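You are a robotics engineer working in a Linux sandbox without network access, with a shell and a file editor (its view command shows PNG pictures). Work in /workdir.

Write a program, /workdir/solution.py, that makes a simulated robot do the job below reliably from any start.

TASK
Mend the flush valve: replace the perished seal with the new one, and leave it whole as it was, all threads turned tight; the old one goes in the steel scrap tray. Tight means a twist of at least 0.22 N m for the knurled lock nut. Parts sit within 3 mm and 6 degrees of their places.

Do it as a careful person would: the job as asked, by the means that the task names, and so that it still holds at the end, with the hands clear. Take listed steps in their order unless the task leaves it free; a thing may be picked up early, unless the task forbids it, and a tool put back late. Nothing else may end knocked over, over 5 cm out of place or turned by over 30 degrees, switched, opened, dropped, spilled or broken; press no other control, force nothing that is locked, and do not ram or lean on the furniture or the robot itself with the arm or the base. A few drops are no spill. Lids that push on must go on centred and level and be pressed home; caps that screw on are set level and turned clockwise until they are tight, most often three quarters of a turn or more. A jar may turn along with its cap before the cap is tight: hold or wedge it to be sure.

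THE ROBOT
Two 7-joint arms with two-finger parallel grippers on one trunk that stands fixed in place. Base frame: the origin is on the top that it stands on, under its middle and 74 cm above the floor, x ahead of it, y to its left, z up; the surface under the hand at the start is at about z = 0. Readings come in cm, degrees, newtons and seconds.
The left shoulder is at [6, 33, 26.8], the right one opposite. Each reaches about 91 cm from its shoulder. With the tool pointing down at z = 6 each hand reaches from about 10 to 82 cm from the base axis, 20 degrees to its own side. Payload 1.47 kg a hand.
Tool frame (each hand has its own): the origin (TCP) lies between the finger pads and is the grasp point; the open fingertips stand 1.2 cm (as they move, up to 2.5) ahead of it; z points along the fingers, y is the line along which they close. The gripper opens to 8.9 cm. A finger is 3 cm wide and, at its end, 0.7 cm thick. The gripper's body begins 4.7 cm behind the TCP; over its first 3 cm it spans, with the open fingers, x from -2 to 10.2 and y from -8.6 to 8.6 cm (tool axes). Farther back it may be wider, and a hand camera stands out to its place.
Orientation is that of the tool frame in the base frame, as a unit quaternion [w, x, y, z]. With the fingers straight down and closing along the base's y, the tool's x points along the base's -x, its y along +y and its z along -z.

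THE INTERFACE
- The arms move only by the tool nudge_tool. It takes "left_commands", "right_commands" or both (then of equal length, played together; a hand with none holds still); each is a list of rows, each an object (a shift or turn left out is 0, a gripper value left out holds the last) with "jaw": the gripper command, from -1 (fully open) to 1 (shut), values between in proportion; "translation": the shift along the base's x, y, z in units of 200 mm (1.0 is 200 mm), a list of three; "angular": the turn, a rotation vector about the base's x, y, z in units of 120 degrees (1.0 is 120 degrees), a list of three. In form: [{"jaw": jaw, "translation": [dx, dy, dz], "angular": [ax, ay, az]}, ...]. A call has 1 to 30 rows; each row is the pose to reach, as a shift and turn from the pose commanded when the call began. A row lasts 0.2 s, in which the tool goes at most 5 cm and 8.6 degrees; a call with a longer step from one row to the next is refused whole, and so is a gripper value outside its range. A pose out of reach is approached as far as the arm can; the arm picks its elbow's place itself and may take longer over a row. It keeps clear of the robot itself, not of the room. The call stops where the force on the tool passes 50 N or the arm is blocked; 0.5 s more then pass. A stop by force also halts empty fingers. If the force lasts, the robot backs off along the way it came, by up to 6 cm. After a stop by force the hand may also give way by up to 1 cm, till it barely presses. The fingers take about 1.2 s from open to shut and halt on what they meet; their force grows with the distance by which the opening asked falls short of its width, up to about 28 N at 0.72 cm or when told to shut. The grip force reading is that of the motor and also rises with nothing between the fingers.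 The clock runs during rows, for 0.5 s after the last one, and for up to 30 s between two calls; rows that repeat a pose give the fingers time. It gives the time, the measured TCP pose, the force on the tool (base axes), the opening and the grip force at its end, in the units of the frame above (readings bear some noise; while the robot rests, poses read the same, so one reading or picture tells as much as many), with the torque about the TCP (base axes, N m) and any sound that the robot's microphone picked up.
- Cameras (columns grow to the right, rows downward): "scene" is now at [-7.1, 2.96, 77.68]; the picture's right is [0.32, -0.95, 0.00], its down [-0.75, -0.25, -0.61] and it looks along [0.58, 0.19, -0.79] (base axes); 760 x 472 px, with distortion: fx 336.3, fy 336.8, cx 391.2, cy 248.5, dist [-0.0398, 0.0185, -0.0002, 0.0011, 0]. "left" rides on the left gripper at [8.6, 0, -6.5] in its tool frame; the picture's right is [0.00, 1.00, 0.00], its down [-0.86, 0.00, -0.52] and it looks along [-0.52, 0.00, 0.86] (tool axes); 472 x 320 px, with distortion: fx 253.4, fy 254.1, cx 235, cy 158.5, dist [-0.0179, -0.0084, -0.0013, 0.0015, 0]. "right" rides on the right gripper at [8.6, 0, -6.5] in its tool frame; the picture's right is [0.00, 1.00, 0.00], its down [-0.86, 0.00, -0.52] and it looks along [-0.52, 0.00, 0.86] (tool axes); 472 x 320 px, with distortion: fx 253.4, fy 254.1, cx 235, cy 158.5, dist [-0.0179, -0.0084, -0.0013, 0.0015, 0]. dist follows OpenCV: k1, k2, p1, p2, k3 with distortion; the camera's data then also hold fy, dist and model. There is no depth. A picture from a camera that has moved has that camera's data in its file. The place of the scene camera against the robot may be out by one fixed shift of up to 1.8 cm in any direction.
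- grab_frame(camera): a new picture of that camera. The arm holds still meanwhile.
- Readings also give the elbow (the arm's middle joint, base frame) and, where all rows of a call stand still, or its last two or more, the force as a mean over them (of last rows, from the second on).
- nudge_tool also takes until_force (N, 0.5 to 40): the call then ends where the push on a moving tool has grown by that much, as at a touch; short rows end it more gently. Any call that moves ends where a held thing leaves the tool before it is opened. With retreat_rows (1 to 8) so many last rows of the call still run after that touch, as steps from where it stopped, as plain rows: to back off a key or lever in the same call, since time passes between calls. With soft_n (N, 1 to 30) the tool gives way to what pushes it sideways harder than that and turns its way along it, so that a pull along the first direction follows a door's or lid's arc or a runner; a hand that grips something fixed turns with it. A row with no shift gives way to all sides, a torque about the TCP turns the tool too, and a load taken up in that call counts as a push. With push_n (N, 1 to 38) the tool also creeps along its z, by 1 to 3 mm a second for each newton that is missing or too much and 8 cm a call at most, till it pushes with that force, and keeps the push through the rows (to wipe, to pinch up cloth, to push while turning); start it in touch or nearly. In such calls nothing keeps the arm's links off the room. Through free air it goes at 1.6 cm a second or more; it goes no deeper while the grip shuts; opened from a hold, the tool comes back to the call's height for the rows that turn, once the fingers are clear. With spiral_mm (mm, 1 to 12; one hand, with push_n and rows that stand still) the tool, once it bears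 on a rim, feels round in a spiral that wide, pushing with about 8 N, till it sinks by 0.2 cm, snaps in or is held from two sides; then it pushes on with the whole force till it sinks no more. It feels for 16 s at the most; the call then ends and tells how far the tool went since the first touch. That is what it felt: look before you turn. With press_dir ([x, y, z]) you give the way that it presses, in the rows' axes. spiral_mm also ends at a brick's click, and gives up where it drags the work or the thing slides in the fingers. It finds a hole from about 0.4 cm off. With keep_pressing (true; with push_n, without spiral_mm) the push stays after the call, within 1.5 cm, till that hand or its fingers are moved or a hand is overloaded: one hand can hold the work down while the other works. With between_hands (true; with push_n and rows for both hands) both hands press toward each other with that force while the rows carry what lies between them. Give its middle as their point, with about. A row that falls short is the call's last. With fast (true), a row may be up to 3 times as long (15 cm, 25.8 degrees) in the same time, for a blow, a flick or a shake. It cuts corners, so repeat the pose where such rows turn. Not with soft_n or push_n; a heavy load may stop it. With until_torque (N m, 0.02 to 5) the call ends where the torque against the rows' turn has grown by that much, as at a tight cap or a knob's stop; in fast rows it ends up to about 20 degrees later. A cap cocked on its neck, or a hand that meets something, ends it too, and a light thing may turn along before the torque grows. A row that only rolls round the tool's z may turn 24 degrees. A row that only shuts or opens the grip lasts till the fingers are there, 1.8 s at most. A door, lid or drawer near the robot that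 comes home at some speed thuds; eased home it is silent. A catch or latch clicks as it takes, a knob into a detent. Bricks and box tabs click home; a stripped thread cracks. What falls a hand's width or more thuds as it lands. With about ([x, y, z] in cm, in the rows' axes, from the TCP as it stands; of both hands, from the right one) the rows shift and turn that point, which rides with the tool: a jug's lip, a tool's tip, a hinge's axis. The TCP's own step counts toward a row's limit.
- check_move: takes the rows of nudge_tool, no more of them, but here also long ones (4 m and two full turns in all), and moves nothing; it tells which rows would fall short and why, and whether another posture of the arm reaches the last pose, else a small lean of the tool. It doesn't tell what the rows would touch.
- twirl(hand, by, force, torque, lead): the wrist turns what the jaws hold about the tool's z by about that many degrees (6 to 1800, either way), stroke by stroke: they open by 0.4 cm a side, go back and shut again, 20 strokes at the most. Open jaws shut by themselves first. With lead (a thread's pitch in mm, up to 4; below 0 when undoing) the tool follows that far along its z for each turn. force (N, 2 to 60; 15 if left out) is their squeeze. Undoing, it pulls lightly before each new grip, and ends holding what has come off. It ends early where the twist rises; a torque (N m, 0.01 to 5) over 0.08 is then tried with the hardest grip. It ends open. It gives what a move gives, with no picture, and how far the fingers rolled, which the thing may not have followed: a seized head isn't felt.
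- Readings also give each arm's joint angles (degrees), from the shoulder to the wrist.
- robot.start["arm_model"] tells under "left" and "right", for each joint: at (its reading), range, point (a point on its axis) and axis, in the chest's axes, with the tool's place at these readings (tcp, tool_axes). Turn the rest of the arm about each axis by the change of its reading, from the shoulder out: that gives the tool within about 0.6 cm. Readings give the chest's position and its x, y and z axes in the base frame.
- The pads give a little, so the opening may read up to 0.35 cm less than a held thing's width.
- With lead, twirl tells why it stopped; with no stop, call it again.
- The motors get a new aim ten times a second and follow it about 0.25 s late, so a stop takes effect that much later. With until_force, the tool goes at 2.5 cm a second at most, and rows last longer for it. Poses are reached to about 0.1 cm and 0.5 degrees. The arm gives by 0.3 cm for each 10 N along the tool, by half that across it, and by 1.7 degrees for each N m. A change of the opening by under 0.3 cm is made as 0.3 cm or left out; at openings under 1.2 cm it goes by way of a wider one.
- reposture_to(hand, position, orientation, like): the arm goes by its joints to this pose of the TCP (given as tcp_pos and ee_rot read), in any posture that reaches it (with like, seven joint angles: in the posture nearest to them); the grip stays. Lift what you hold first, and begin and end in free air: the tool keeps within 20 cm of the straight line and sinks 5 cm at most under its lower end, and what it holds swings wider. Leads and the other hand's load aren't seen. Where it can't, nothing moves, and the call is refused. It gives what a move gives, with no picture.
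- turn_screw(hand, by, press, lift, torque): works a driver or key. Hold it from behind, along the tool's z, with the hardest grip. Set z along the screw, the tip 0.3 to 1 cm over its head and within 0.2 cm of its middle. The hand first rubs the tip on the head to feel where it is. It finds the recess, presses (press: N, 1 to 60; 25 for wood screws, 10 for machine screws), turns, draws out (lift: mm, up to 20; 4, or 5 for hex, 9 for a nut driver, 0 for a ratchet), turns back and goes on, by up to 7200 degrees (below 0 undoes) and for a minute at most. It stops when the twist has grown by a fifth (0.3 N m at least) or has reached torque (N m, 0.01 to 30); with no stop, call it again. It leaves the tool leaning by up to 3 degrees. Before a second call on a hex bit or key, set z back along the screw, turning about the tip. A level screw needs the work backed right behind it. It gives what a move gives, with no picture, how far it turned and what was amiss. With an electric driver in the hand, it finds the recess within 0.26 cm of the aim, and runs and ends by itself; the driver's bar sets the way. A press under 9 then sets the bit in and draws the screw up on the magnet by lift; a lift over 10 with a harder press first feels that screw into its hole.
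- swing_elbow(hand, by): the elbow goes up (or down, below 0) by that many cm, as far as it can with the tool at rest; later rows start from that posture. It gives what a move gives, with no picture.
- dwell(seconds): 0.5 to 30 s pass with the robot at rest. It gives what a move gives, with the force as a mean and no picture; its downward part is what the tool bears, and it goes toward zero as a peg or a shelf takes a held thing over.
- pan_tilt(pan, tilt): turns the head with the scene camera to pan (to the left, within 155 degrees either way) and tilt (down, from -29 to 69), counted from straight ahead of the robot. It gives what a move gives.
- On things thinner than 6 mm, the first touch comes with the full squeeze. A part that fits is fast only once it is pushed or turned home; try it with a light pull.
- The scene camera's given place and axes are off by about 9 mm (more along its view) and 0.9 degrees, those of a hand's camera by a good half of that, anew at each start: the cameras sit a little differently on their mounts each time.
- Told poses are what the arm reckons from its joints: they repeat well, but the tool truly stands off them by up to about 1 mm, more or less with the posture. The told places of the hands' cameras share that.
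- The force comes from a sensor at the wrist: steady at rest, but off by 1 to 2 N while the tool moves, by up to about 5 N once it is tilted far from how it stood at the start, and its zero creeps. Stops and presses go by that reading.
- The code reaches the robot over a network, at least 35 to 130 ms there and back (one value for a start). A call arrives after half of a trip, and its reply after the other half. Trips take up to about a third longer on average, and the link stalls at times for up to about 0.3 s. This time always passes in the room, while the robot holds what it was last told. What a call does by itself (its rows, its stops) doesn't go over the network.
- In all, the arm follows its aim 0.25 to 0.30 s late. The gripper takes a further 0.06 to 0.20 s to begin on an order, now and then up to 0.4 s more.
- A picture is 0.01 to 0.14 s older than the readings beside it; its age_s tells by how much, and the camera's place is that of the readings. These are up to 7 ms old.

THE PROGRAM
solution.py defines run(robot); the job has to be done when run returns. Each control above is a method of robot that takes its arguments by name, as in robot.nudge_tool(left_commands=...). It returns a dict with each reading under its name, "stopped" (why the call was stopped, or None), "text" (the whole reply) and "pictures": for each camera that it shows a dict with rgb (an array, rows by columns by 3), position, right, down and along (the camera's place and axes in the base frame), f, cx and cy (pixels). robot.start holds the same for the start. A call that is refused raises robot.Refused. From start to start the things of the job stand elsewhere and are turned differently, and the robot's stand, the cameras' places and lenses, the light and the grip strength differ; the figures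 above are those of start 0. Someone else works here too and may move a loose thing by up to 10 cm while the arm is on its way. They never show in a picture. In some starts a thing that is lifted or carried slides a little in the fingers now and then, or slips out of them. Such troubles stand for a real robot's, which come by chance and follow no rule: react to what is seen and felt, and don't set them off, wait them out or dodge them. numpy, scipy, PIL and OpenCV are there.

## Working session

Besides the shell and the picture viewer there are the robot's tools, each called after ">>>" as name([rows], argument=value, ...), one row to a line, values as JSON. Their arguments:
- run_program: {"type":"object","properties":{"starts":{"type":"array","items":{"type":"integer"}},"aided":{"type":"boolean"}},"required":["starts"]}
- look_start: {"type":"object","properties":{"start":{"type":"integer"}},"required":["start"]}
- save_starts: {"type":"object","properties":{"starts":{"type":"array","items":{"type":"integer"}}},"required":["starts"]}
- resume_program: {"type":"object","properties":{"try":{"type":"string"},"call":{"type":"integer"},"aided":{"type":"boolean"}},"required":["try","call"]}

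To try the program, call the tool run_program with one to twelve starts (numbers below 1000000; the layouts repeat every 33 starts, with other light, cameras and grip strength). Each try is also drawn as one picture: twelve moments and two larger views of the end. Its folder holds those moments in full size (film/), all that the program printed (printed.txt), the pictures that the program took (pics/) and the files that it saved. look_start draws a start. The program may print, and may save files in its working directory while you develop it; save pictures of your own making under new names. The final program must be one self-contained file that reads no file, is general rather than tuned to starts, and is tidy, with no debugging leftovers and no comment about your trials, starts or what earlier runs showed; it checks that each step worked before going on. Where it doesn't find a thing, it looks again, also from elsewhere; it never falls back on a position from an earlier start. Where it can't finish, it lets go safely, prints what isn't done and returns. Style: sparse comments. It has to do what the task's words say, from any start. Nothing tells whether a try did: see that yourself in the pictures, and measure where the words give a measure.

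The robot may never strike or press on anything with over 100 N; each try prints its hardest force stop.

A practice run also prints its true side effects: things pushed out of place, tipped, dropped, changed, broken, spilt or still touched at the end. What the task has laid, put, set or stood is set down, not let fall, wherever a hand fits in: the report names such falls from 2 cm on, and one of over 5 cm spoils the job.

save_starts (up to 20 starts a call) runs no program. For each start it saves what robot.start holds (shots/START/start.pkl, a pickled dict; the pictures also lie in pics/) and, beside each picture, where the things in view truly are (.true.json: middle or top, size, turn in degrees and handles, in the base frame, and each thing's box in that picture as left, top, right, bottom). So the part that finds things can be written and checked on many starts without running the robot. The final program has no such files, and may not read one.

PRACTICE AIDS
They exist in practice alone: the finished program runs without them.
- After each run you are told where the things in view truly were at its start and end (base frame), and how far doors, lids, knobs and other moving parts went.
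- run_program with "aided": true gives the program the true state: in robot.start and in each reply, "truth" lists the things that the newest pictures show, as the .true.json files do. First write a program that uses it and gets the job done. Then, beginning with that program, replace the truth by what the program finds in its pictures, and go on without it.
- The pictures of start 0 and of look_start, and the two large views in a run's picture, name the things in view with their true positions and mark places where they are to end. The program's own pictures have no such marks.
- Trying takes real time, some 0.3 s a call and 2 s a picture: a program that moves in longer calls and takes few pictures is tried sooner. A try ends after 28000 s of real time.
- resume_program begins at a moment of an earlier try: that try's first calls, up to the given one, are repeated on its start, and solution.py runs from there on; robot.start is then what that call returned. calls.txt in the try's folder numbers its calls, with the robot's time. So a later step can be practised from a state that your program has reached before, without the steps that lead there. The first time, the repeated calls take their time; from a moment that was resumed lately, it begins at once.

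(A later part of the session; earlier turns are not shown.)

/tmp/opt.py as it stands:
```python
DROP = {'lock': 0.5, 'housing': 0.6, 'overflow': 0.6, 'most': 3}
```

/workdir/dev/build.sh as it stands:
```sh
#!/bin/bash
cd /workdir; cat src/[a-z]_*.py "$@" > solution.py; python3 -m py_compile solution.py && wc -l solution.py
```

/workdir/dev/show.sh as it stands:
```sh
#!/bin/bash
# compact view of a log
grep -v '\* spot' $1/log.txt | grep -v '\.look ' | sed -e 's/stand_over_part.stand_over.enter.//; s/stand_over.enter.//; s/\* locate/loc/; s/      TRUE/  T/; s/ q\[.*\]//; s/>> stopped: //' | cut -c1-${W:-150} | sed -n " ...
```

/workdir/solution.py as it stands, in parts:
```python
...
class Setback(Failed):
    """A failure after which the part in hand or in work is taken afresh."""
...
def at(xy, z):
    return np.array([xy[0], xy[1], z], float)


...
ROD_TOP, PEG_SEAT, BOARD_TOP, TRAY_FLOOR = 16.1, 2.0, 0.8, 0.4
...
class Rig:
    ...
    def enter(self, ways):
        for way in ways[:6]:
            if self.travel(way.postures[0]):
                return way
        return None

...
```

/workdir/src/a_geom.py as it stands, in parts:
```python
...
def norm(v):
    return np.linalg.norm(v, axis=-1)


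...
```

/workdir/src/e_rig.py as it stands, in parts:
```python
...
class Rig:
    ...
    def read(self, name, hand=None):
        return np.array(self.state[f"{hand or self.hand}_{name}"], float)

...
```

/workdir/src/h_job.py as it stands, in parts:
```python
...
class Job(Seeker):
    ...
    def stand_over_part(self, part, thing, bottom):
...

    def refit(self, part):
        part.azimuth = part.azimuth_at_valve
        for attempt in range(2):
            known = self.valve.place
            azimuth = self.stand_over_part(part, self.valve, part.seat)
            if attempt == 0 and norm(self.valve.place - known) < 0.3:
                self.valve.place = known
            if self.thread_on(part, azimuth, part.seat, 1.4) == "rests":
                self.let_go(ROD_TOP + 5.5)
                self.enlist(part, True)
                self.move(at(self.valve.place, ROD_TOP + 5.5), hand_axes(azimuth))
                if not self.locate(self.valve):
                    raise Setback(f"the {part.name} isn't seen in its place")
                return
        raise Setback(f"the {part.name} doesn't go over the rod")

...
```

```bash
cd /workdir; cat > /tmp/yaw.py <<'E'
import re,sys,glob,numpy as np
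for d in sorted(sum([glob.glob(f'/workdir/runs/{r}_start*') for r in sys.argv[1:]],[])):
    first={};last={}
    for l in open(d+'/log.txt'):
        if 'TRUE' not in l: continue
        for m in re.finditer(r'(base|new|tube|hous|nut|old)\[([-\d.]+), ([-\d.]+), ([-\d.]+)\]/([-\d.]+|None)(/tilt([-\d.]+))?',l):
            v=(np.array([float(m[i]) for i in (2,3,4)]), float(m[5]) if m[5]!='None' else np.nan, m[7])
            first.setdefault(m[1],v); last[m[1]]=v
    w=lambda a:(a+180)%360-180
    s=d[-12:]+' base dyaw %4.0f walk %.1f'%(w(last['base'][1]-first['base'][1]),np.linalg.norm(last['base'][0]-first['base'][0]))
    for k in ('hous','tube','new','nut'):
        if k in first: s+=f" | {k} rel0 {w(first[k][1]-first['base'][1]):4.0f} rel {w(last[k][1]-last['base'][1]):4.0f} off {np.linalg.norm((last[k][0]-last['base'][0])[:2]):.1f}"
    print(s)
E
python3 /tmp/yaw.py 029 030; python3 - <<'E'
import json,glob
f=sorted(glob.glob('/workdir/shots/0/pics/*scene*.true.json')+glob.glob('/workdir/shots/0/*scene*.true.json'))
print(f); print(open(f[0]).read()[:3000])
E
```

```text
/029_start14 base dyaw    7 walk 0.2 | hous rel0    0 rel    0 off 0.1 | tube rel0    0 rel   -3 off 0.1 | new rel0   10 rel   95 off 0.1 | nut rel0    0 rel  125 off 0.0
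/029_start18 base dyaw    0 walk 0.0 | hous rel0    0 rel    0 off 0.0 | tube rel0    0 rel    0 off 0.0 | new rel0   26 rel   26 off 36.2 | nut rel0    0 rel    0 off 0.0
/029_start19 base dyaw    0 walk 0.0 | hous rel0    0 rel    0 off 0.0 | tube rel0    0 rel    0 off 0.0 | new rel0  -80 rel  -80 off 26.9 | nut rel0    0 rel    0 off 0.0
/029_start20 base dyaw    0 walk 0.0 | hous rel0    0 rel    0 off 0.0 | tube rel0    0 rel    0 off 0.0 | new rel0    8 rel    8 off 22.3 | nut rel0    0 rel    0 off 0.0
/029_start21 base dyaw    0 walk 0.0 | hous rel0    0 rel    0 off 0.0 | tube rel0    0 rel    0 off 0.0 | new rel0   16 rel   16 off 19.2 | nut rel0    0 rel    0 off 0.0
/029_start22 base dyaw   -2 walk 0.4 | hous rel0    0 rel    2 off 0.1 | tube rel0    0 rel   -1 off 0.1 | new rel0    7 rel   35 off 0.1 | nut rel0    0 rel   55 off 0.0
/029_start23 base dyaw    6 walk 0.2 | hous rel0    0 rel    0 off 0.0 | tube rel0    0 rel    0 off 0.0 | new rel0  -21 rel   53 off 0.1 | nut rel0    0 rel   13 off 0.0
/029_start24 base dyaw    7 walk 0.4 | hous rel0    0 rel    0 off 0.1 | tube rel0    0 rel    0 off 0.0 | new rel0  -72 rel  -28 off 0.1 | nut rel0    0 rel   43 off 0.0
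/029_start25 base dyaw    0 walk 0.0 | hous rel0    0 rel    0 off 0.0 | tube rel0    0 rel    0 off 0.0 | new rel0  -40 rel  -40 off 27.3 | nut rel0    0 rel    0 off 0.0
/029_start28 base dyaw  -41 walk 1.6 | hous rel0    0 rel    0 off 0.0 | tube rel0    0 rel    0 off 0.1 | new rel0  -58 rel  -45 off 0.1 | nut rel0    0 rel  125 off 0.0
/029_start30 base dyaw    9 walk 1.0 | hous rel0    0 rel   -2 off 0.1 | tube rel0    0 rel  -11 off 0.4 | new rel0   33 rel   47 off 0.1 | nut rel0    0 rel  -22 off 0.0
/029_start31 base dyaw    7 walk 0.1 | hous rel0    0 rel   -1 off 0.1 | tube rel0    0 rel   -1 off 0.1 | new rel0   76 rel  150 off 0.1 | nut rel0    0 rel   90 off 0.0
030_start103 base dyaw    7 walk 0.9 | hous rel0    0 rel    1 off 0.0 | tube rel0    0 rel    1 off 0.2 | new rel0   11 rel  108 off 0.1 | nut rel0    0 rel   31 off 0.0
030_start106 base dyaw    5 walk 0.2 | hous rel0    0 rel    2 off 0.1 | tube rel0    0 rel    1 off 0.0 | new rel0  -13 rel  108 off 0.0 | nut rel0    0 rel   40 off 0.0
030_start112 base dyaw    2 walk 0.2 | hous rel0    0 rel   60 off 0.0 | tube rel0    0 rel    2 off 0.1 | new rel0   16 rel   12 off 0.1 | nut rel0    0 rel -172 off 0.0
030_start114 base dyaw    5 walk 0.0 | hous rel0    0 rel    0 off 0.1 | tube rel0    0 rel    3 off 0.1 | new rel0    8 rel  155 off 0.1 | nut rel0    0 rel   20 off 0.0
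030_start116 base dyaw    3 walk 0.9 | hous rel0    0 rel   -6 off 0.1 | tube rel0    0 rel   -1 off 0.1 | new rel0  120 rel  146 off 0.1 | nut rel0    0 rel   -9 off 0.0
/030_start18 base dyaw   -1 walk 0.5 | hous rel0    0 rel    0 off 0.0 | tube rel0    0 rel    0 off 0.1 | new rel0   26 rel  -83 off 0.0 | nut rel0    0 rel -123 off 0.0
/030_start19 base dyaw    3 walk 0.4 | hous rel0    0 rel    1 off 0.1 | tube rel0    0 rel    5 off 0.1 | new rel0  -80 rel   62 off 0.1 | nut rel0    0 rel   65 off 0.0
/030_start20 base dyaw  -12 walk 1.0 | hous rel0    0 rel   -1 off 0.1 | tube rel0    0 rel   -1 off 0.1 | new rel0    8 rel  140 off 0.1 | nut rel0    0 rel   37 off 0.0
/030_start21 base dyaw   12 walk 0.5 | hous rel0    0 rel    0 off 0.1 | tube rel0    0 rel    0 off 0.1 | new rel0   16 rel   25 off 0.1 | nut rel0    0 rel   61 off 0.0
/030_start25 base dyaw    5 walk 0.8 | hous rel0    0 rel    0 off 0.0 | tube rel0    0 rel    1 off 0.1 | new rel0  -40 rel  108 off 0.0 | nut rel0    0 rel    0 off 0.0
/030_start28 base dyaw    9 walk 0.2 | hous rel0    0 rel   -1 off 0.1 | tube rel0    0 rel    0 off 0.0 | new rel0  -58 rel  -45 off 0.1 | nut rel0    0 rel   92 off 0.0
/030_start32 base dyaw    8 walk 0.5 | hous rel0    0 rel    1 off 0.1 | tube rel0    0 rel    0 off 0.1 | new rel0  -68 rel  124 off 0.1 | nut rel0    0 rel  131 off 0.0
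['/workdir/shots/0/pics/000_scene.true.json']
{"time_s": 0.0, "things": [{"name": "flush valve base", "centre": [48.2, 24.7, 8.1], "size": [9.4, 9.4, 16.1], "yaw": 177.0, "tilt": 0, "foot_top_z": [0.0, 16.1], "box": [369, 216, 401, 268]}, {"name": "new seal", "centre": [25.1, 28.5, 2.3], "size": [4.7, 4.7, 0.5], "yaw": 179.0, "tilt": 0, "foot_top_z": [2.0, 2.5], "box": [331, 306, 349, 324]}, {"name": "overflow tube", "centre": [48.2, 24.7, 8.2], "size": [4.4, 4.4, 9.0], "yaw": 177.0, "tilt": 0, "foot_top_z": [3.7, 12.7]}, {"name": "valve float", "centre": [48.2, 24.7, 6.0], "size": [4.3, 4.3, 3.6], "yaw": 177.0, "tilt": 0, "foot_top_z": [4.2, 7.8]}, {"name": "valve housing", "centre": [48.2, 24.7, 7.8], "size": [5.8, 5.8, 13.2], "yaw": 177.0, "tilt": 0, "foot_top_z": [1.2, 14.4], "box": [373, 218, 395, 261]}, {"name": "knurled lock nut", "centre": [48.2, 24.7, 15.2], "size": [3.4, 3.4, 1.6], "yaw": 177.0, "tilt": 0, "foot_top_z": [14.4, 16.0], "box": [377, 212, 391, 226]}, {"name": "perished seal", "centre": [48.2, 24.7, 3.5], "size": [4.7, 4.7, 0.5], "yaw": 177.0, "tilt": 0, "foot_top_z": [3.2, 3.7], "box": [377, 247, 393, 255]}, {"name": "scrap", "top": [78.9, 28.2, 0.4], "size": [12.4, 10.4], "yaw": 154.0}, {"name": "valve leaflet", "centre": [53.8, -13.7, 13.3], "size": [42.0, 19.3, 26.5], "yaw": 172.0, "tilt": 0, "foot_top_z": [0.0, 26.5], "box": [463, 163, 593, 355]}, {"name": "seal board", "centre": [25.1, 28.5, 1.4], "size": [11.0, 11.0, 2.8], "yaw": 179.0, "tilt": 0, "foot_top_z": [0.0, 2.8], "box": [312, 295, 368, 344]}, {"name": "small t-shirt", "centre": [13.9, -12.8, 3.2], "corners": [[9.5, -22.7, 0.2], [23.9, -5.7, 0.4], [19.0, -2.7, 0.4], [2.2, -17.5, 0.8]], "top_z": 11.1, "own_corners": [[13.5, -4.9, 0.1], [14.3, -12.1, 0.1], [4.1, -17.7, 0.1], [21.6, -7.3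, 0.1]], "lies_open": 0.21, "neck": [11.7, -21.2, 0.5], "box": [450, 366, 547, 492]}]}
```

```bash
cd /workdir; cat runs/029_start30/printed.txt; grep -n "tube\[" runs/029_start30/log.txt | cut -c1-250 | tail -12; echo; grep -n "base\[" runs/029_start30/log.txt | cut -c1-250 | tail -3; echo; grep -n "tube\[" runs/030_start103/log.txt | cut -c1-250 | tail -5;  grep -n "base\[" runs/030_start103/log.txt | cut -c1-250 | tail -3
```

```text
Trying again: the overflow tube slipped out of the fingers
Trying again: the overflow tube slipped out of the fingers
The seal is replaced and the lock nut is tight.
calls 279 sim 480.2 real 939
216:      TRUE tube[45.0, 22.5, 22.4]/166.0/tilt1
218:      TRUE tube[45.0, 22.5, 7.7]/166.0/tilt1
220:      TRUE tube[45.0, 22.5, 4.5]/166.0/tilt1
223:      TRUE tube[45.0, 22.5, 4.5]/166.0
297:      TRUE tube[45.0, 22.4, 4.5]/165.0
299:      TRUE tube[44.9, 22.4, 22.4]/165.0
301:      TRUE tube[47.8, 6.0, 22.8]/135.0
305:      TRUE tube[56.5, 11.2, 22.9]/135.0
307:      TRUE tube[56.5, 11.2, 22.4]/135.0
309:      TRUE tube[56.5, 11.2, 19.8]/135.0
311:      TRUE tube[56.5, 11.2, 11.8]/135.0
313:      TRUE tube[56.5, 11.2, 8.2]/135.0

434:      TRUE base[56.1, 11.1, 8.0]/147.0 hous[56.0, 11.1, 7.8]/145.0 nut[56.1, 11.1, 15.2]/129.0
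443:      TRUE base[56.1, 11.1, 8.0]/146.0 hous[56.0, 11.1, 7.8]/144.0 nut[56.1, 11.1, 15.2]/125.0
445:      TRUE base[56.1, 11.1, 8.1]/146.0 new[56.0, 11.2, 3.5]/-167.0 nut[56.1, 11.1, 15.2]/124.0

378:      TRUE tube[8.8, -17.2, 19.9]/-124.0
380:      TRUE tube[8.8, -17.3, 11.8]/-124.0
382:      TRUE base[8.8, -17.3, 8.1]/-124.0 tube[8.8, -17.3, 8.2]/-124.0
412:      TRUE base[8.9, -17.2, 8.1]/-122.0 new[8.9, -17.2, 3.5]/-14.0 tube[8.9, -17.2, 8.2]/-122.0 hous[8.9, -17.2, 7.9]/-121.0/tilt1
414:      TRUE new[9.0, -17.3, 3.5]/-13.0 tube[9.0, -17.2, 8.2]/-122.0 hous[8.9, -17.2, 7.8]/-120.0
623:      TRUE base[8.9, -17.0, 8.0]/-122.0 new[9.0, -17.0, 3.4]/-13.0
631:      TRUE base[8.9, -17.0, 8.0]/-123.0
638:      TRUE base[8.9, -17.0, 8.1]/-123.0 new[9.0, -17.0, 3.5]/-15.0 hous[8.9, -17.0, 7.8]/-122.0
```

```bash
cd /workdir; W=170 dev/show.sh runs/030_start112 | grep -n "hous\[\|refit\|set_aside\|take\." | grep -v "unscrew" | cut -c1-190 | tail -90
```

```text
266:184 t=301.0 take.close_in.shut_on.grip R p[22.30 -40.95 4.88] az60 F[0.3 0.1 -0.5] Mz0.000 w4.63
268:185 t=302.9 take.lift.go_to_height.move R p[22.23 -40.93 19.55] az60 F[0.2 0.0 -1.0] Mz-0.010 w4.63
285:194 t=320.0 cpu=1.1 take.travel R p[10.60 1.81 27.23] az133 F[0.0 0.3 -0.5] Mz-0.020 w5.92
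286:195 t=321.3 take.travel R p[41.12 -11.52 42.23] az103 F[0.8 0.2 -0.6] Mz0.030 w5.92
287:196 t=322.7 take.travel R p[44.90 -46.26 60.49] az73 F[0.6 0.2 -1.4] Mz0.000 w5.92
288:197 t=326.1 take.travel R p[2.86 -52.61 10.01] az60 F[-0.1 -0.2 -0.7] Mz-0.010 w5.92
290:199 t=328.4 take.move R p[4.59 -50.81 8.46] az60 F[0.0 0.3 -0.8] Mz-0.020 w5.92
291:200 t=329.3 take.move R p[4.59 -50.86 8.03] az60 F[0.2 0.0 -0.8] Mz0.000 w5.92
292:201 t=331.4 take.close_in.lower.go_to_height.move R p[4.57 -50.86 4.68] az60 F[0.1 -0.3 -0.7] Mz0.000 w5.92
293:202 t=332.5 take.close_in.lower.go_to_height.move R p[4.56 -50.81 3.66] az60 F[-0.1 0.0 -1.1] Mz-0.030 w5.92
294:203 t=334.5 take.close_in.shut_on.grip R p[4.56 -50.80 3.67] az60 F[-0.2 -0.1 -0.7] Mz-0.030 w4.68
296:204 t=336.8 take.lift.go_to_height.move R p[4.58 -50.82 19.62] az60 F[0.1 0.3 -1.4] Mz-0.020 w4.68
298:205 t=339.1 refit.travel R p[22.64 -40.20 21.58] az60 F[-0.6 0.2 -0.7] Mz-0.020 w4.68
301:207 t=341.4 cpu=0.4 refit.thread_on.move R p[22.25 -41.03 20.04] az60 F[-0.1 0.4 -1.1] Mz-0.050 w4.68
303:208 t=342.3 refit.thread_on.move R p[22.23 -40.91 19.55] az60 F[0.2 0.0 -1.2] Mz0.000 w4.68
305:209 t=344.8 refit.thread_on.<genexpr>.lower.go_to_height.move R p[22.29 -40.98 17.01] az60 F[0.1 0.0 -1.3] Mz-0.010 w4.68
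307:210 t=348.9 refit.thread_on.<genexpr>.lower.go_to_height.move R p[22.29 -40.92 8.46] az60 F[0.0 0.0 -1.3] Mz-0.020 w4.68
309:211 t=352.2 refit.thread_on.<genexpr>.lower.go_to_height.move R p[22.29 -40.89 4.89] az60 F[-0.2 0.9 -0.4] Mz-0.030 w4.68 >> stopped in row 13 (right hand): the force on 
311:212 t=354.3 refit.let_go R p[22.30 -40.92 4.89] az60 F[0.0 0.1 -1.4] Mz-0.030 w5.96
313:213 t=356.0 refit.let_go.go_to_height.move R p[22.24 -40.90 21.59] az60 F[-0.3 -0.1 -1.4] Mz-0.040 w5.96
314:214 t=357.6 refit.move R p[22.69 -40.28 21.61] az60 F[0.1 0.7 -0.8] Mz-0.020 w5.96
316:216 t=360.6 cpu=0.9 take.travel R p[17.19 -52.83 22.11] az96 F[-0.3 0.1 -0.6] Mz-0.020 w5.96
317:217 t=362.7 take.travel R p[2.98 -68.94 14.43] az120 F[-0.5 0.2 -0.6] Mz-0.010 w5.96
319:219 t=364.5 take.move R p[3.08 -69.10 12.96] az120 F[-0.3 0.1 -0.7] Mz0.000 w4.35
320:220 t=365.4 take.move R p[3.08 -69.12 12.43] az120 F[-0.3 0.4 -0.9] Mz-0.010 w4.35
321:221 t=367.3 take.close_in.lower.go_to_height.move R p[3.08 -69.06 9.53] az120 F[-0.4 0.2 -0.4] Mz-0.010 w4.35
322:222 t=368.4 take.close_in.lower.go_to_height.move R p[3.07 -69.07 8.41] az120 F[-0.2 0.5 -0.7] Mz0.000 w4.35
323:223 t=369.9 take.close_in.shut_on.grip R p[3.07 -69.06 8.51] az120 F[-0.5 0.4 -0.5] Mz-0.010 w2.37
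325:224 t=372.3 take.lift.go_to_height.move R p[3.10 -69.12 26.41] az120 F[-0.3 0.2 -1.4] Mz-0.010 w2.37
327:225 t=375.7 refit.travel R p[13.08 -42.85 26.74] az-75 F[-0.5 -0.1 -1.2] Mz-0.010 w2.37
331:227 t=378.2 refit.thread_on.move R p[22.72 -40.33 26.86] az-75 F[-0.6 0.4 -1.6] Mz-0.010 w2.37
333:228 t=379.1 refit.thread_on.move R p[22.74 -40.34 26.42] az-75 F[-0.4 -0.1 -1.3] Mz0.000 w2.37
335:229 t=381.6 refit.thread_on.<genexpr>.lower.go_to_height.move R p[22.68 -40.37 23.81] az-75 F[-0.7 0.2 -1.0] Mz-0.010 w2.37
337:230 t=386.4 refit.thread_on.<genexpr>.lower.go_to_height.move R p[22.76 -40.26 15.78] az-75 F[-0.9 0.1 -1.4] Mz-0.010 w2.37
339:231 t=389.5 refit.thread_on.<genexpr>.lower.go_to_height.move R p[22.75 -40.30 12.19] az-75 F[-0.6 -0.5 -0.2] Mz-0.010 w2.37 >> stopped in row 12 (right hand): the force 
341:232 t=391.8 refit.let_go R p[22.75 -40.30 12.19] az-75 F[-0.4 -0.2 -0.7] Mz-0.010 w3.68
342:233 t=393.1 refit.let_go.go_to_height.move R p[22.75 -40.26 21.62] az-75 F[-0.5 0.0 -0.9] Mz-0.020 w3.68
343:234 t=394.0 refit.move R p[22.77 -40.27 21.61] az-75 F[-0.5 0.1 -1.0] Mz-0.020 w3.68
345:236 t=396.8 cpu=1.1 take.travel R p[19.41 -37.66 30.84] az-32 F[-0.6 0.0 -0.8] Mz0.000 w3.68
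346:237 t=398.9 take.travel R p[21.09 -14.85 18.70] az-30 F[-0.5 0.1 -1.0] Mz0.000 w3.68
348:239 t=400.8 take.move R p[21.01 -15.07 17.22] az-30 F[-0.8 0.1 -0.7] Mz-0.010 w7.69
349:240 t=401.7 take.move R p[21.02 -15.04 16.72] az-30 F[-0.6 0.2 -0.9] Mz-0.010 w7.69
350:241 t=404.3 take.close_in.lower.go_to_height.move R p[20.97 -15.06 12.00] az-30 F[-0.8 0.0 -0.9] Mz-0.010 w7.69
351:242 t=405.4 take.close_in.lower.go_to_height.move R p[20.96 -15.11 10.96] az-30 F[-0.5 -0.2 -1.1] Mz0.000 w7.69
352:243 t=407.4 take.close_in.shut_on.grip R p[20.99 -15.06 11.03] az-30 F[-0.6 -0.2 -0.8] Mz-0.010 w5.80
353:244 t=409.7 take.lift.go_to_height.move R p[21.00 -15.13 28.93] az-30 F[-0.5 0.2 -1.6] Mz-0.010 w5.80
354:  T hous[20.9, -15.1, 24.5]/-96.0
355:245 t=411.8 refit.travel R p[22.76 -30.32 29.34] az-0 F[-0.7 0.2 -1.3] Mz-0.010 w5.80
356:  T hous[22.7, -30.3, 24.9]/-67.0
358:247 t=413.6 refit.thread_on.move R p[22.77 -40.32 29.37] az0 F[-0.8 0.1 -1.0] Mz-0.010 w5.80
359:  T hous[22.7, -40.3, 24.9]/-66.0
360:248 t=414.6 refit.thread_on.move R p[22.83 -40.25 28.93] az0 F[-0.8 0.2 -1.5] Mz-0.010 w5.80
361:  T hous[22.8, -40.2, 24.5]/-66.0
362:249 t=417.1 refit.thread_on.<genexpr>.lower.go_to_height.move R p[22.78 -40.29 26.31] az0 F[-0.6 -0.4 -1.3] Mz-0.010 w5.80
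363:  T hous[22.7, -40.3, 21.9]/-66.0
364:250 t=422.0 refit.thread_on.<genexpr>.lower.go_to_height.move R p[22.85 -40.25 15.79] az0 F[-0.7 0.1 -1.4] Mz-0.010 w5.80
365:  T hous[22.8, -40.2, 11.4]/-66.0
366:251 t=425.1 refit.thread_on.<genexpr>.lower.go_to_height.move R p[22.83 -40.27 12.24] az0 F[-0.4 0.2 -0.3] Mz-0.010 w5.80 >> stopped in row 12 (right hand): the force on 
367:  T hous[22.7, -40.3, 7.8]/-66.0
368:252 t=427.2 refit.let_go R p[22.83 -40.27 12.24] az0 F[-0.7 0.1 -0.7] Mz-0.010 w7.13
369:253 t=428.5 refit.let_go.go_to_height.move R p[22.83 -40.25 21.62] az0 F[-0.7 -0.4 -1.0] Mz-0.010 w7.13
370:254 t=429.4 refit.move R p[22.84 -40.26 21.62] az-0 F[-0.7 -0.2 -1.0] Mz-0.010 w7.13
372:256 t=432.2 cpu=0.6 take.travel R p[16.11 -59.41 27.55] az-101 F[-0.9 0.1 -1.1] Mz-0.050 w7.13
373:257 t=434.1 take.travel R p[14.96 -64.51 7.11] az-120 F[-0.5 -0.5 -0.7] Mz0.010 w7.08
375:259 t=435.8 take.move R p[15.06 -64.52 5.62] az-120 F[-0.9 0.0 -0.7] Mz-0.020 w5.32
376:260 t=436.7 take.move R p[15.06 -64.50 5.08] az-120 F[-0.7 0.0 -0.7] Mz-0.010 w5.32
377:261 t=438.0 take.close_in.lower.go_to_height.move R p[15.02 -64.51 3.73] az-120 F[-1.0 -0.1 -0.6] Mz-0.020 w5.32
378:262 t=439.1 take.close_in.lower.go_to_height.move R p[15.01 -64.50 2.75] az-120 F[-0.7 -0.2 -0.9] Mz-0.020 w5.32
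379:263 t=440.6 take.close_in.shut_on.grip R p[15.01 -64.50 2.76] az-120 F[-0.6 -0.2 -0.5] Mz-0.020 w3.28
380:264 t=442.9 take.lift.go_to_height.move R p[15.02 -64.47 20.65] az-120 F[-0.7 -0.3 -1.2] Mz-0.030 w3.28
394:  T new[22.7, -40.3, 3.5]/-115.0 hous[22.8, -40.3, 7.8]/-66.0
396:  T new[22.7, -40.2, 3.5]/-115.0 hous[22.7, -40.3, 7.8]/-66.0 nut[22.9, -40.3, 17.2]/77.0/tilt1
404:  T base[22.7, -40.2, 8.1]/-126.0 new[22.7, -40.2, 3.5]/-115.0 hous[22.7, -40.2, 7.8]/-66.0 nut[22.7, -40.2, 16.1]/77.0
413:  T base[22.8, -40.2, 8.1]/-127.0/tilt1 new[22.7, -40.2, 3.5]/-115.0/tilt1 hous[22.8, -40.2, 7.8]/-67.0/tilt1 nut[22.9, -40.2, 16.1]/-15.0
415:  T base[22.9, -40.3, 8.1]/-127.0/tilt1 new[22.8, -40.2, 3.5]/-115.0/tilt1 hous[22.9, -40.3, 7.9]/-67.0/tilt1 nut[23.0, -40.3, 16.1]/-82.0/tilt1
418:  T base[22.8, -40.2, 8.1]/-127.0 new[22.7, -40.2, 3.5]/-115.0 hous[22.8, -40.2, 7.8]/-67.0 nut[22.8, -40.2, 16.0]/-82.0
426:  T base[22.9, -40.2, 8.1]/-127.0/tilt1 new[22.8, -40.2, 3.5]/-115.0/tilt1 hous[22.9, -40.2, 7.8]/-67.0/tilt1 nut[22.9, -40.3, 16.0]/138.0/tilt1
429:  T base[22.8, -40.2, 8.1]/-127.0 new[22.8, -40.2, 3.5]/-115.0 hous[22.8, -40.2, 7.8]/-67.0 nut[22.8, -40.2, 16.0]/138.0
434:  T hous[22.9, -40.2, 7.8]/-67.0 nut[22.8, -40.2, 15.9]/66.0
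436:  T new[22.8, -40.2, 3.5]/-116.0 hous[22.8, -40.2, 7.8]/-67.0 nut[22.8, -40.2, 15.9]/-2.0
443:  T hous[22.9, -40.2, 7.8]/-67.0 nut[22.8, -40.2, 15.9]/-74.0
463:  T hous[22.9, -40.2, 7.8]/-68.0 nut[22.8, -40.2, 15.8]/7.0
499:  T hous[22.8, -40.2, 7.8]/-68.0
501:  T hous[22.9, -40.2, 7.8]/-68.0 nut[22.8, -40.2, 15.5]/168.0
503:  T hous[22.8, -40.2, 7.8]/-68.0 nut[22.8, -40.2, 15.5]/100.0
506:  T hous[22.9, -40.2, 7.8]/-68.0
510:  T hous[22.8, -40.2, 7.8]/-68.0
517:  T hous[22.8, -40.2, 7.8]/-69.0 nut[22.8, -40.2, 15.5]/-40.0
562:  T base[22.7, -40.2, 8.1]/-128.0 new[22.6, -40.2, 3.5]/-116.0 hous[22.7, -40.2, 7.8]/-67.0 nut[22.7, -40.2, 15.2]/71.0
571:  T new[22.6, -40.1, 3.4]/-116.0 hous[22.7, -40.2, 7.8]/-68.0 nut[22.7, -40.2, 15.2]/67.0
```

```bash
cd /workdir; W=170 dev/show.sh runs/030_start112 | grep -v unscrew | grep -v "^  T\|loc (" | sed -n 20,62p | cut -c1-150; cat dev/m2.py | head -120
```

```text
    * measure_valve ([23.03, -40.27], [-0.6, 0.38, 0.08, 0.4, -0.22, -0.25])
    * long_stroke -0.05
    * long_stroke -0.05
    * long_stroke -0.09
    * long_stroke -0.12
    * long_stroke -0.11
    * long_stroke -0.11
    * long_stroke -0.09
    * long_stroke -0.07
    * long_stroke -0.11
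    * long_stroke -0.07
    * long_stroke -0.11
    * long_stroke -0.16
    * long_stroke -0.18
    * long_stroke -0.14
    * long_stroke -0.14
144 t=219.4 cpu=0.7 set_aside.travel R p[21.17 -65.16 39.73] az112 F[0.0 0.0 -0.5] Mz0.020 w3.28
145 t=220.8 set_aside.travel R p[14.96 -64.48 20.58] az120 F[0.1 -0.2 -0.3] Mz0.000 w3.28
146 t=222.3 set_aside.touch_down.go_to_height.move R p[14.95 -64.38 5.91] az120 F[0.1 0.1 -0.5] Mz0.000 w3.28
147 t=225.1 set_aside.touch_down.lower.go_to_height.move R p[14.97 -64.52 2.71] az120 F[0.0 -0.1 0.2] Mz-0.010 w3.28 >> stopped in row 10 (right hand)
    * touch_down (0.01, 'pitch', 90.0, 'hold', 2.7)
148 t=227.2 set_aside.let_go R p[14.97 -64.52 2.70] az120 F[0.1 -0.1 -0.4] Mz-0.010 w4.56
149 t=228.3 set_aside.let_go.go_to_height.move R p[14.96 -64.46 7.12] az120 F[-0.1 0.0 -0.8] Mz-0.010 w4.56
150 t=230.7 cpu=0.8 take.travel R p[15.04 -64.18 26.89] az120 F[-0.1 -0.1 -0.4] Mz0.000 w4.56
151 t=233.6 take.travel R p[21.28 -37.59 23.56] az-60 F[0.1 -0.2 -0.1] Mz0.020 w4.56
153 t=235.7 cpu=0.7 take.move R p[22.77 -40.24 22.08] az-60 F[0.0 -0.3 -0.5] Mz0.000 w7.76
154 t=236.6 take.move R p[22.72 -40.21 21.52] az-60 F[-0.1 0.0 -0.7] Mz0.000 w7.76
155 t=240.6 take.close_in.lower.go_to_height.move R p[22.70 -40.19 13.19] az-60 F[-0.2 0.1 -0.6] Mz-0.010 w7.76
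156 t=241.7 take.close_in.lower.go_to_height.move R p[22.74 -40.21 12.23] az-60 F[0.0 -0.2 -0.4] Mz0.000 w7.76
157 t=243.7 take.close_in.shut_on.grip R p[22.73 -40.22 12.25] az-60 F[-0.7 -0.5 -0.3] Mz0.000 w5.80
158 t=245.8 take.lift.go_to_height.move R p[22.67 -40.19 28.89] az-60 F[0.2 -0.3 -1.4] Mz0.000 w5.80
159 t=248.5 cpu=0.5 set_aside.travel R p[20.99 -15.06 28.91] az-30 F[0.2 -0.4 -1.1] Mz0.000 w5.80
160 t=250.8 set_aside.touch_down.go_to_height.move R p[21.08 -15.03 14.27] az-30 F[0.1 -0.3 -1.0] Mz-0.010 w5.80
161 t=253.6 set_aside.touch_down.lower.go_to_height.move R p[21.07 -14.88 11.06] az-30 F[-0.2 0.0 0.1] Mz-0.010 w5.80 >> stopped in row 10 (right hand
    * touch_down (0.06, 'pitch', 90.0, 'hold', 11.0)
162 t=255.7 set_aside.let_go R p[21.05 -15.02 11.05] az-30 F[-0.2 -0.3 -0.5] Mz0.000 w7.00
163 t=256.8 set_aside.let_go.go_to_height.move R p[21.04 -14.95 18.68] az-30 F[0.0 -0.3 -0.3] Mz0.000 w7.00
164 t=258.8 cpu=0.5 take.travel R p[21.95 -37.34 23.63] az-75 F[-0.2 0.1 -0.5] Mz0.010 w7.00
166 t=260.4 take.move R p[22.77 -40.23 22.12] az-75 F[0.1 -0.1 -0.3] Mz-0.010 w4.40
167 t=261.3 take.move R p[22.73 -40.19 21.65] az-75 F[-0.2 0.0 0.0] Mz-0.010 w4.40
168 t=265.4 take.close_in.lower.go_to_height.move R p[22.74 -40.22 13.22] az-75 F[0.3 -0.2 -0.5] Mz0.000 w4.40
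169 t=267.3 take.close_in.lower.go_to_height.move R p[22.65 -40.26 12.15] az-75 F[-0.2 0.1 -0.3] Mz-0.020 w4.40
170 t=268.8 take.close_in.shut_on.grip R p[22.65 -40.25 12.15] az-75 F[-0.4 0.0 -0.2] Mz-0.020 w2.37
import os; os.environ['OMP_NUM_THREADS']=os.environ['OPENBLAS_NUM_THREADS']='1'
exec(open('/workdir/dev/mock.py').read())
exec(open('/workdir/dev/log.py').read())
import io,contextlib,multiprocessing as mp
cv2.setNumThreads(1)
def one(st):
    os.makedirs(f'/tmp/m/{st}',exist_ok=True); os.chdir(f'/tmp/m/{st}')
    m=Mock(st,*layout(st)); out=io.StringIO()
    with contextlib.redirect_stdout(out): run(m)
    ok=all(norm(m.parts[n].p-at(m.valve,m.parts[n].seat))<.3 for n in('new','tube','hous','nut')) and norm(m.parts['old'].p[:2]-m.tray)<3
    lines=out.getvalue().strip().split('\n')
    return f"{st} {'OK' if ok else 'FAIL'} {m.last[0]} {' | '.join(l for l in lines[-4:] if not l.startswith('The seal is'))} {({k:v for k,v in m.worst.items() if v[0]<2.5 and (k!='table' or v[0]<0.5)})}"
if __name__=='__main__':
    with mp.Pool(2) as p:
        for r in p.imap(one,[int(a) for a in sys.argv[1:]] or STARTS): print(r,flush=True)
```

```bash
cd /workdir; ls runs/030_start112/film; python3 - <<'E'
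from PIL import Image
import glob
fs=sorted(glob.glob('/workdir/runs/030_start112/film/*'))
print([ (f.split('/')[-1],Image.open(f).size) for f in fs])
E
grep -n "look" runs/030_start112/log.txt | grep -v "unscrew\|screw_on" | cut -c1-100; ls runs/030_start112/pics | head -5
```

```text
00_0s.png
01_17s.png
02_56s.png
03_79s.png
04_104s.png
05_152s.png
06_193s.png
07_267s.png
08_331s.png
09_412s.png
10_565s.png
11_623s.png
[('00_0s.png', (640, 400)), ('01_17s.png', (640, 400)), ('02_56s.png', (640, 400)), ('03_79s.png', (640, 400)), ('04_104s.png', (640, 400)), ('05_152s.png', (640, 400)), ('06_193s.png', (640, 400)), ('07_267s.png', (640, 400)), ('08_331s.png', (640, 400)), ('09_412s.png', (640, 400)), ('10_565s.png', (640, 400)), ('11_623s.png', (640, 400))]
4:3 t=3.3 prepare.survey.look scene
6:5 t=6.0 prepare.survey.look scene
8:7 t=8.8 prepare.survey.look scene
16:9 t=17.3 prepare.survey.look left
19:11 t=20.8 prepare.survey.look right
22:13 t=23.4 prepare.survey.look right
26:16 t=26.4 prepare.survey.look left
33:21 t=38.2 prepare.measure_valve.stand_over.locate.look right
36:23 t=40.5 prepare.measure_valve.stand_over.locate.look right
39:25 t=43.0 prepare.measure_valve.look right
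42:27 t=44.8 prepare.measure_valve.look right
45:29 t=46.8 prepare.measure_valve.look right
258:152 t=233.6 take.stand_over_part.stand_over.locate.look right
280:165 t=258.8 take.stand_over_part.stand_over.locate.look right
300:179 t=286.9 take.stand_over_part.stand_over.locate.look right
314:188 t=307.1 discard.stand_over.locate.look right
330:198 t=326.1 take.stand_over_part.stand_over.locate.look right
342:206 t=339.1 refit.stand_over_part.stand_over.locate.look right
358:215 t=357.6 refit.locate.look right
362:218 t=362.7 take.stand_over_part.stand_over.locate.look right
374:226 t=375.7 refit.stand_over_part.stand_over.locate.look right
390:235 t=394.0 refit.locate.look right
394:238 t=398.9 take.stand_over_part.stand_over.locate.look right
405:246 t=411.8 refit.stand_over_part.stand_over.locate.look right
420:255 t=429.4 refit.locate.look right
424:258 t=434.1 take.stand_over_part.stand_over.locate.look right
000_left.json
000_left.png
000_right.json
000_right.png
000_scene.json
```

```bash
cd /workdir; ls runs/030_start112/pics | grep png | sed -n 1,200p | tr '\n' ' ' | cut -c1-1500; python3 - <<'E'
from PIL import Image
import glob
fs=sorted(glob.glob('/workdir/runs/030_start112/pics/*right.png'))
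print(len(fs))
sel=[fs[i] for i in (5,23,33,34)]
im=Image.new('RGB',(944,640))
for k,f in enumerate(sel): im.paste(Image.open(f),((k%2)*472,(k//2)*320))
im.save('/tmp/v.png')
E
```

```text
000_left.png 000_right.png 000_scene.png 003_scene.png 005_scene.png 007_scene.png 010_left.png 012_right.png 015_right.png 018_left.png 025_right.png 027_right.png 030_right.png 032_right.png 034_right.png 037_right.png 048_right.png 056_right.png 064_right.png 071_right.png 079_right.png 086_right.png 094_right.png 101_right.png 108_right.png 118_right.png 128_right.png 139_right.png 149_right.png 159_right.png 180_right.png 195_right.png 211_right.png 221_right.png 232_right.png 241_right.png 251_right.png 254_right.png 263_right.png 273_right.png 276_right.png 285_right.png 294_right.png 298_right.png 307_right.png 320_right.png 326_right.png 333_right.png 339_right.png 345_right.png 352_right.png 358_right.png 364_right.png 371_right.png 377_right.png 383_right.png 390_right.png 396_right.png 402_right.png 408_right.png 415_right.png 420_right.png 
55
```

View /tmp/v.png

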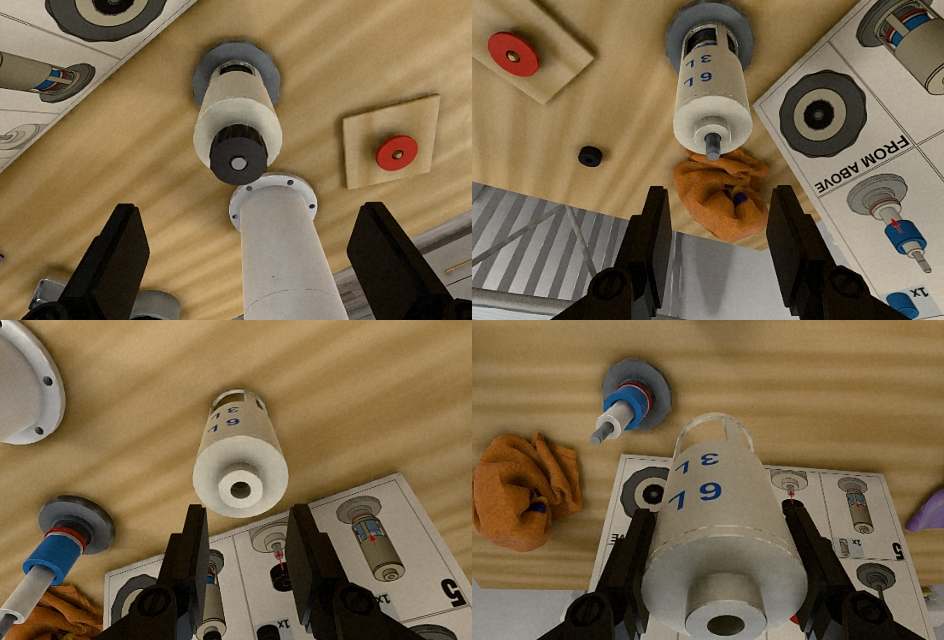

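```bash
cd /workdir; python3 - <<'E'
p='src/h_job.py'; s=open(p).read()
old='''    def refit(self, part):
        part.azimuth = part.azimuth_at_valve
        for attempt in range(2):
            known = self.valve.place
            azimuth = self.stand_over_part(part, self.valve, part.seat)
            if attempt == 0 and norm(self.valve.place - known) < 0.3:
                self.valve.place = known
'''
new='''    def turn_as_taken(self, part, azimuth):
        """Turns the hand so that the part goes back the way round that it was, if there is room; gives the azimuth."""
        keys = [(at(self.valve.place, z + part.hold), part.behind, 0.0, part.pitch) for z in (ROD_TOP + 5.0, part.seat)]
        ways = self.ways(keys, [part.azimuth], part.spread, [self.valve])
        if not ways:
            return azimuth
        if not self.enter(ways):
            part.azimuth = None
            raise Setback("no clear way to the valve")
        return part.azimuth

    def refit(self, part):
        part.azimuth = part.azimuth_at_valve
        for attempt in range(2):
            known = self.valve.place
            azimuth = self.stand_over_part(part, self.valve, part.seat)
            if attempt == 0 and norm(self.valve.place - known) < 0.3:
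                self.valve.place = known
            if part.azimuth not in (None, azimuth) and not part.thin:
                azimuth = self.turn_as_taken(part, azimuth)
'''
assert old in s
open(p,'w').write(s.replace(old,new))
E
echo "DROP = {'lock':0.35,'housing':0.6,'overflow':0.8,'new':0.4,'perished':0.4,'most':3,'seed':0}" > /tmp/opt.py; dev/build.sh dev/log.py /tmp/opt.py; python3 dev/m2.py 13 0 2>&1 | tail -5; tail -3 solution.py
```

```text
2108 solution.py
13 OK r calls 426 sim 549.4 real 47 {'table': (0.1, 183), 'box0': (0.6, 16)}
0 OK l calls 257 sim 378.8 real 32 {'table': (0.1, 105), 'edge': (-4.4, 8)}
        print('calls', len(log.record), 'sim', log.state['time'], 'real', round(time.time() - t0))
        pickle.dump((log.start, log.record), open('replay.pkl', 'wb'))
DROP = {'lock':0.35,'housing':0.6,'overflow':0.8,'new':0.4,'perished':0.4,'most':3,'seed':0}
```

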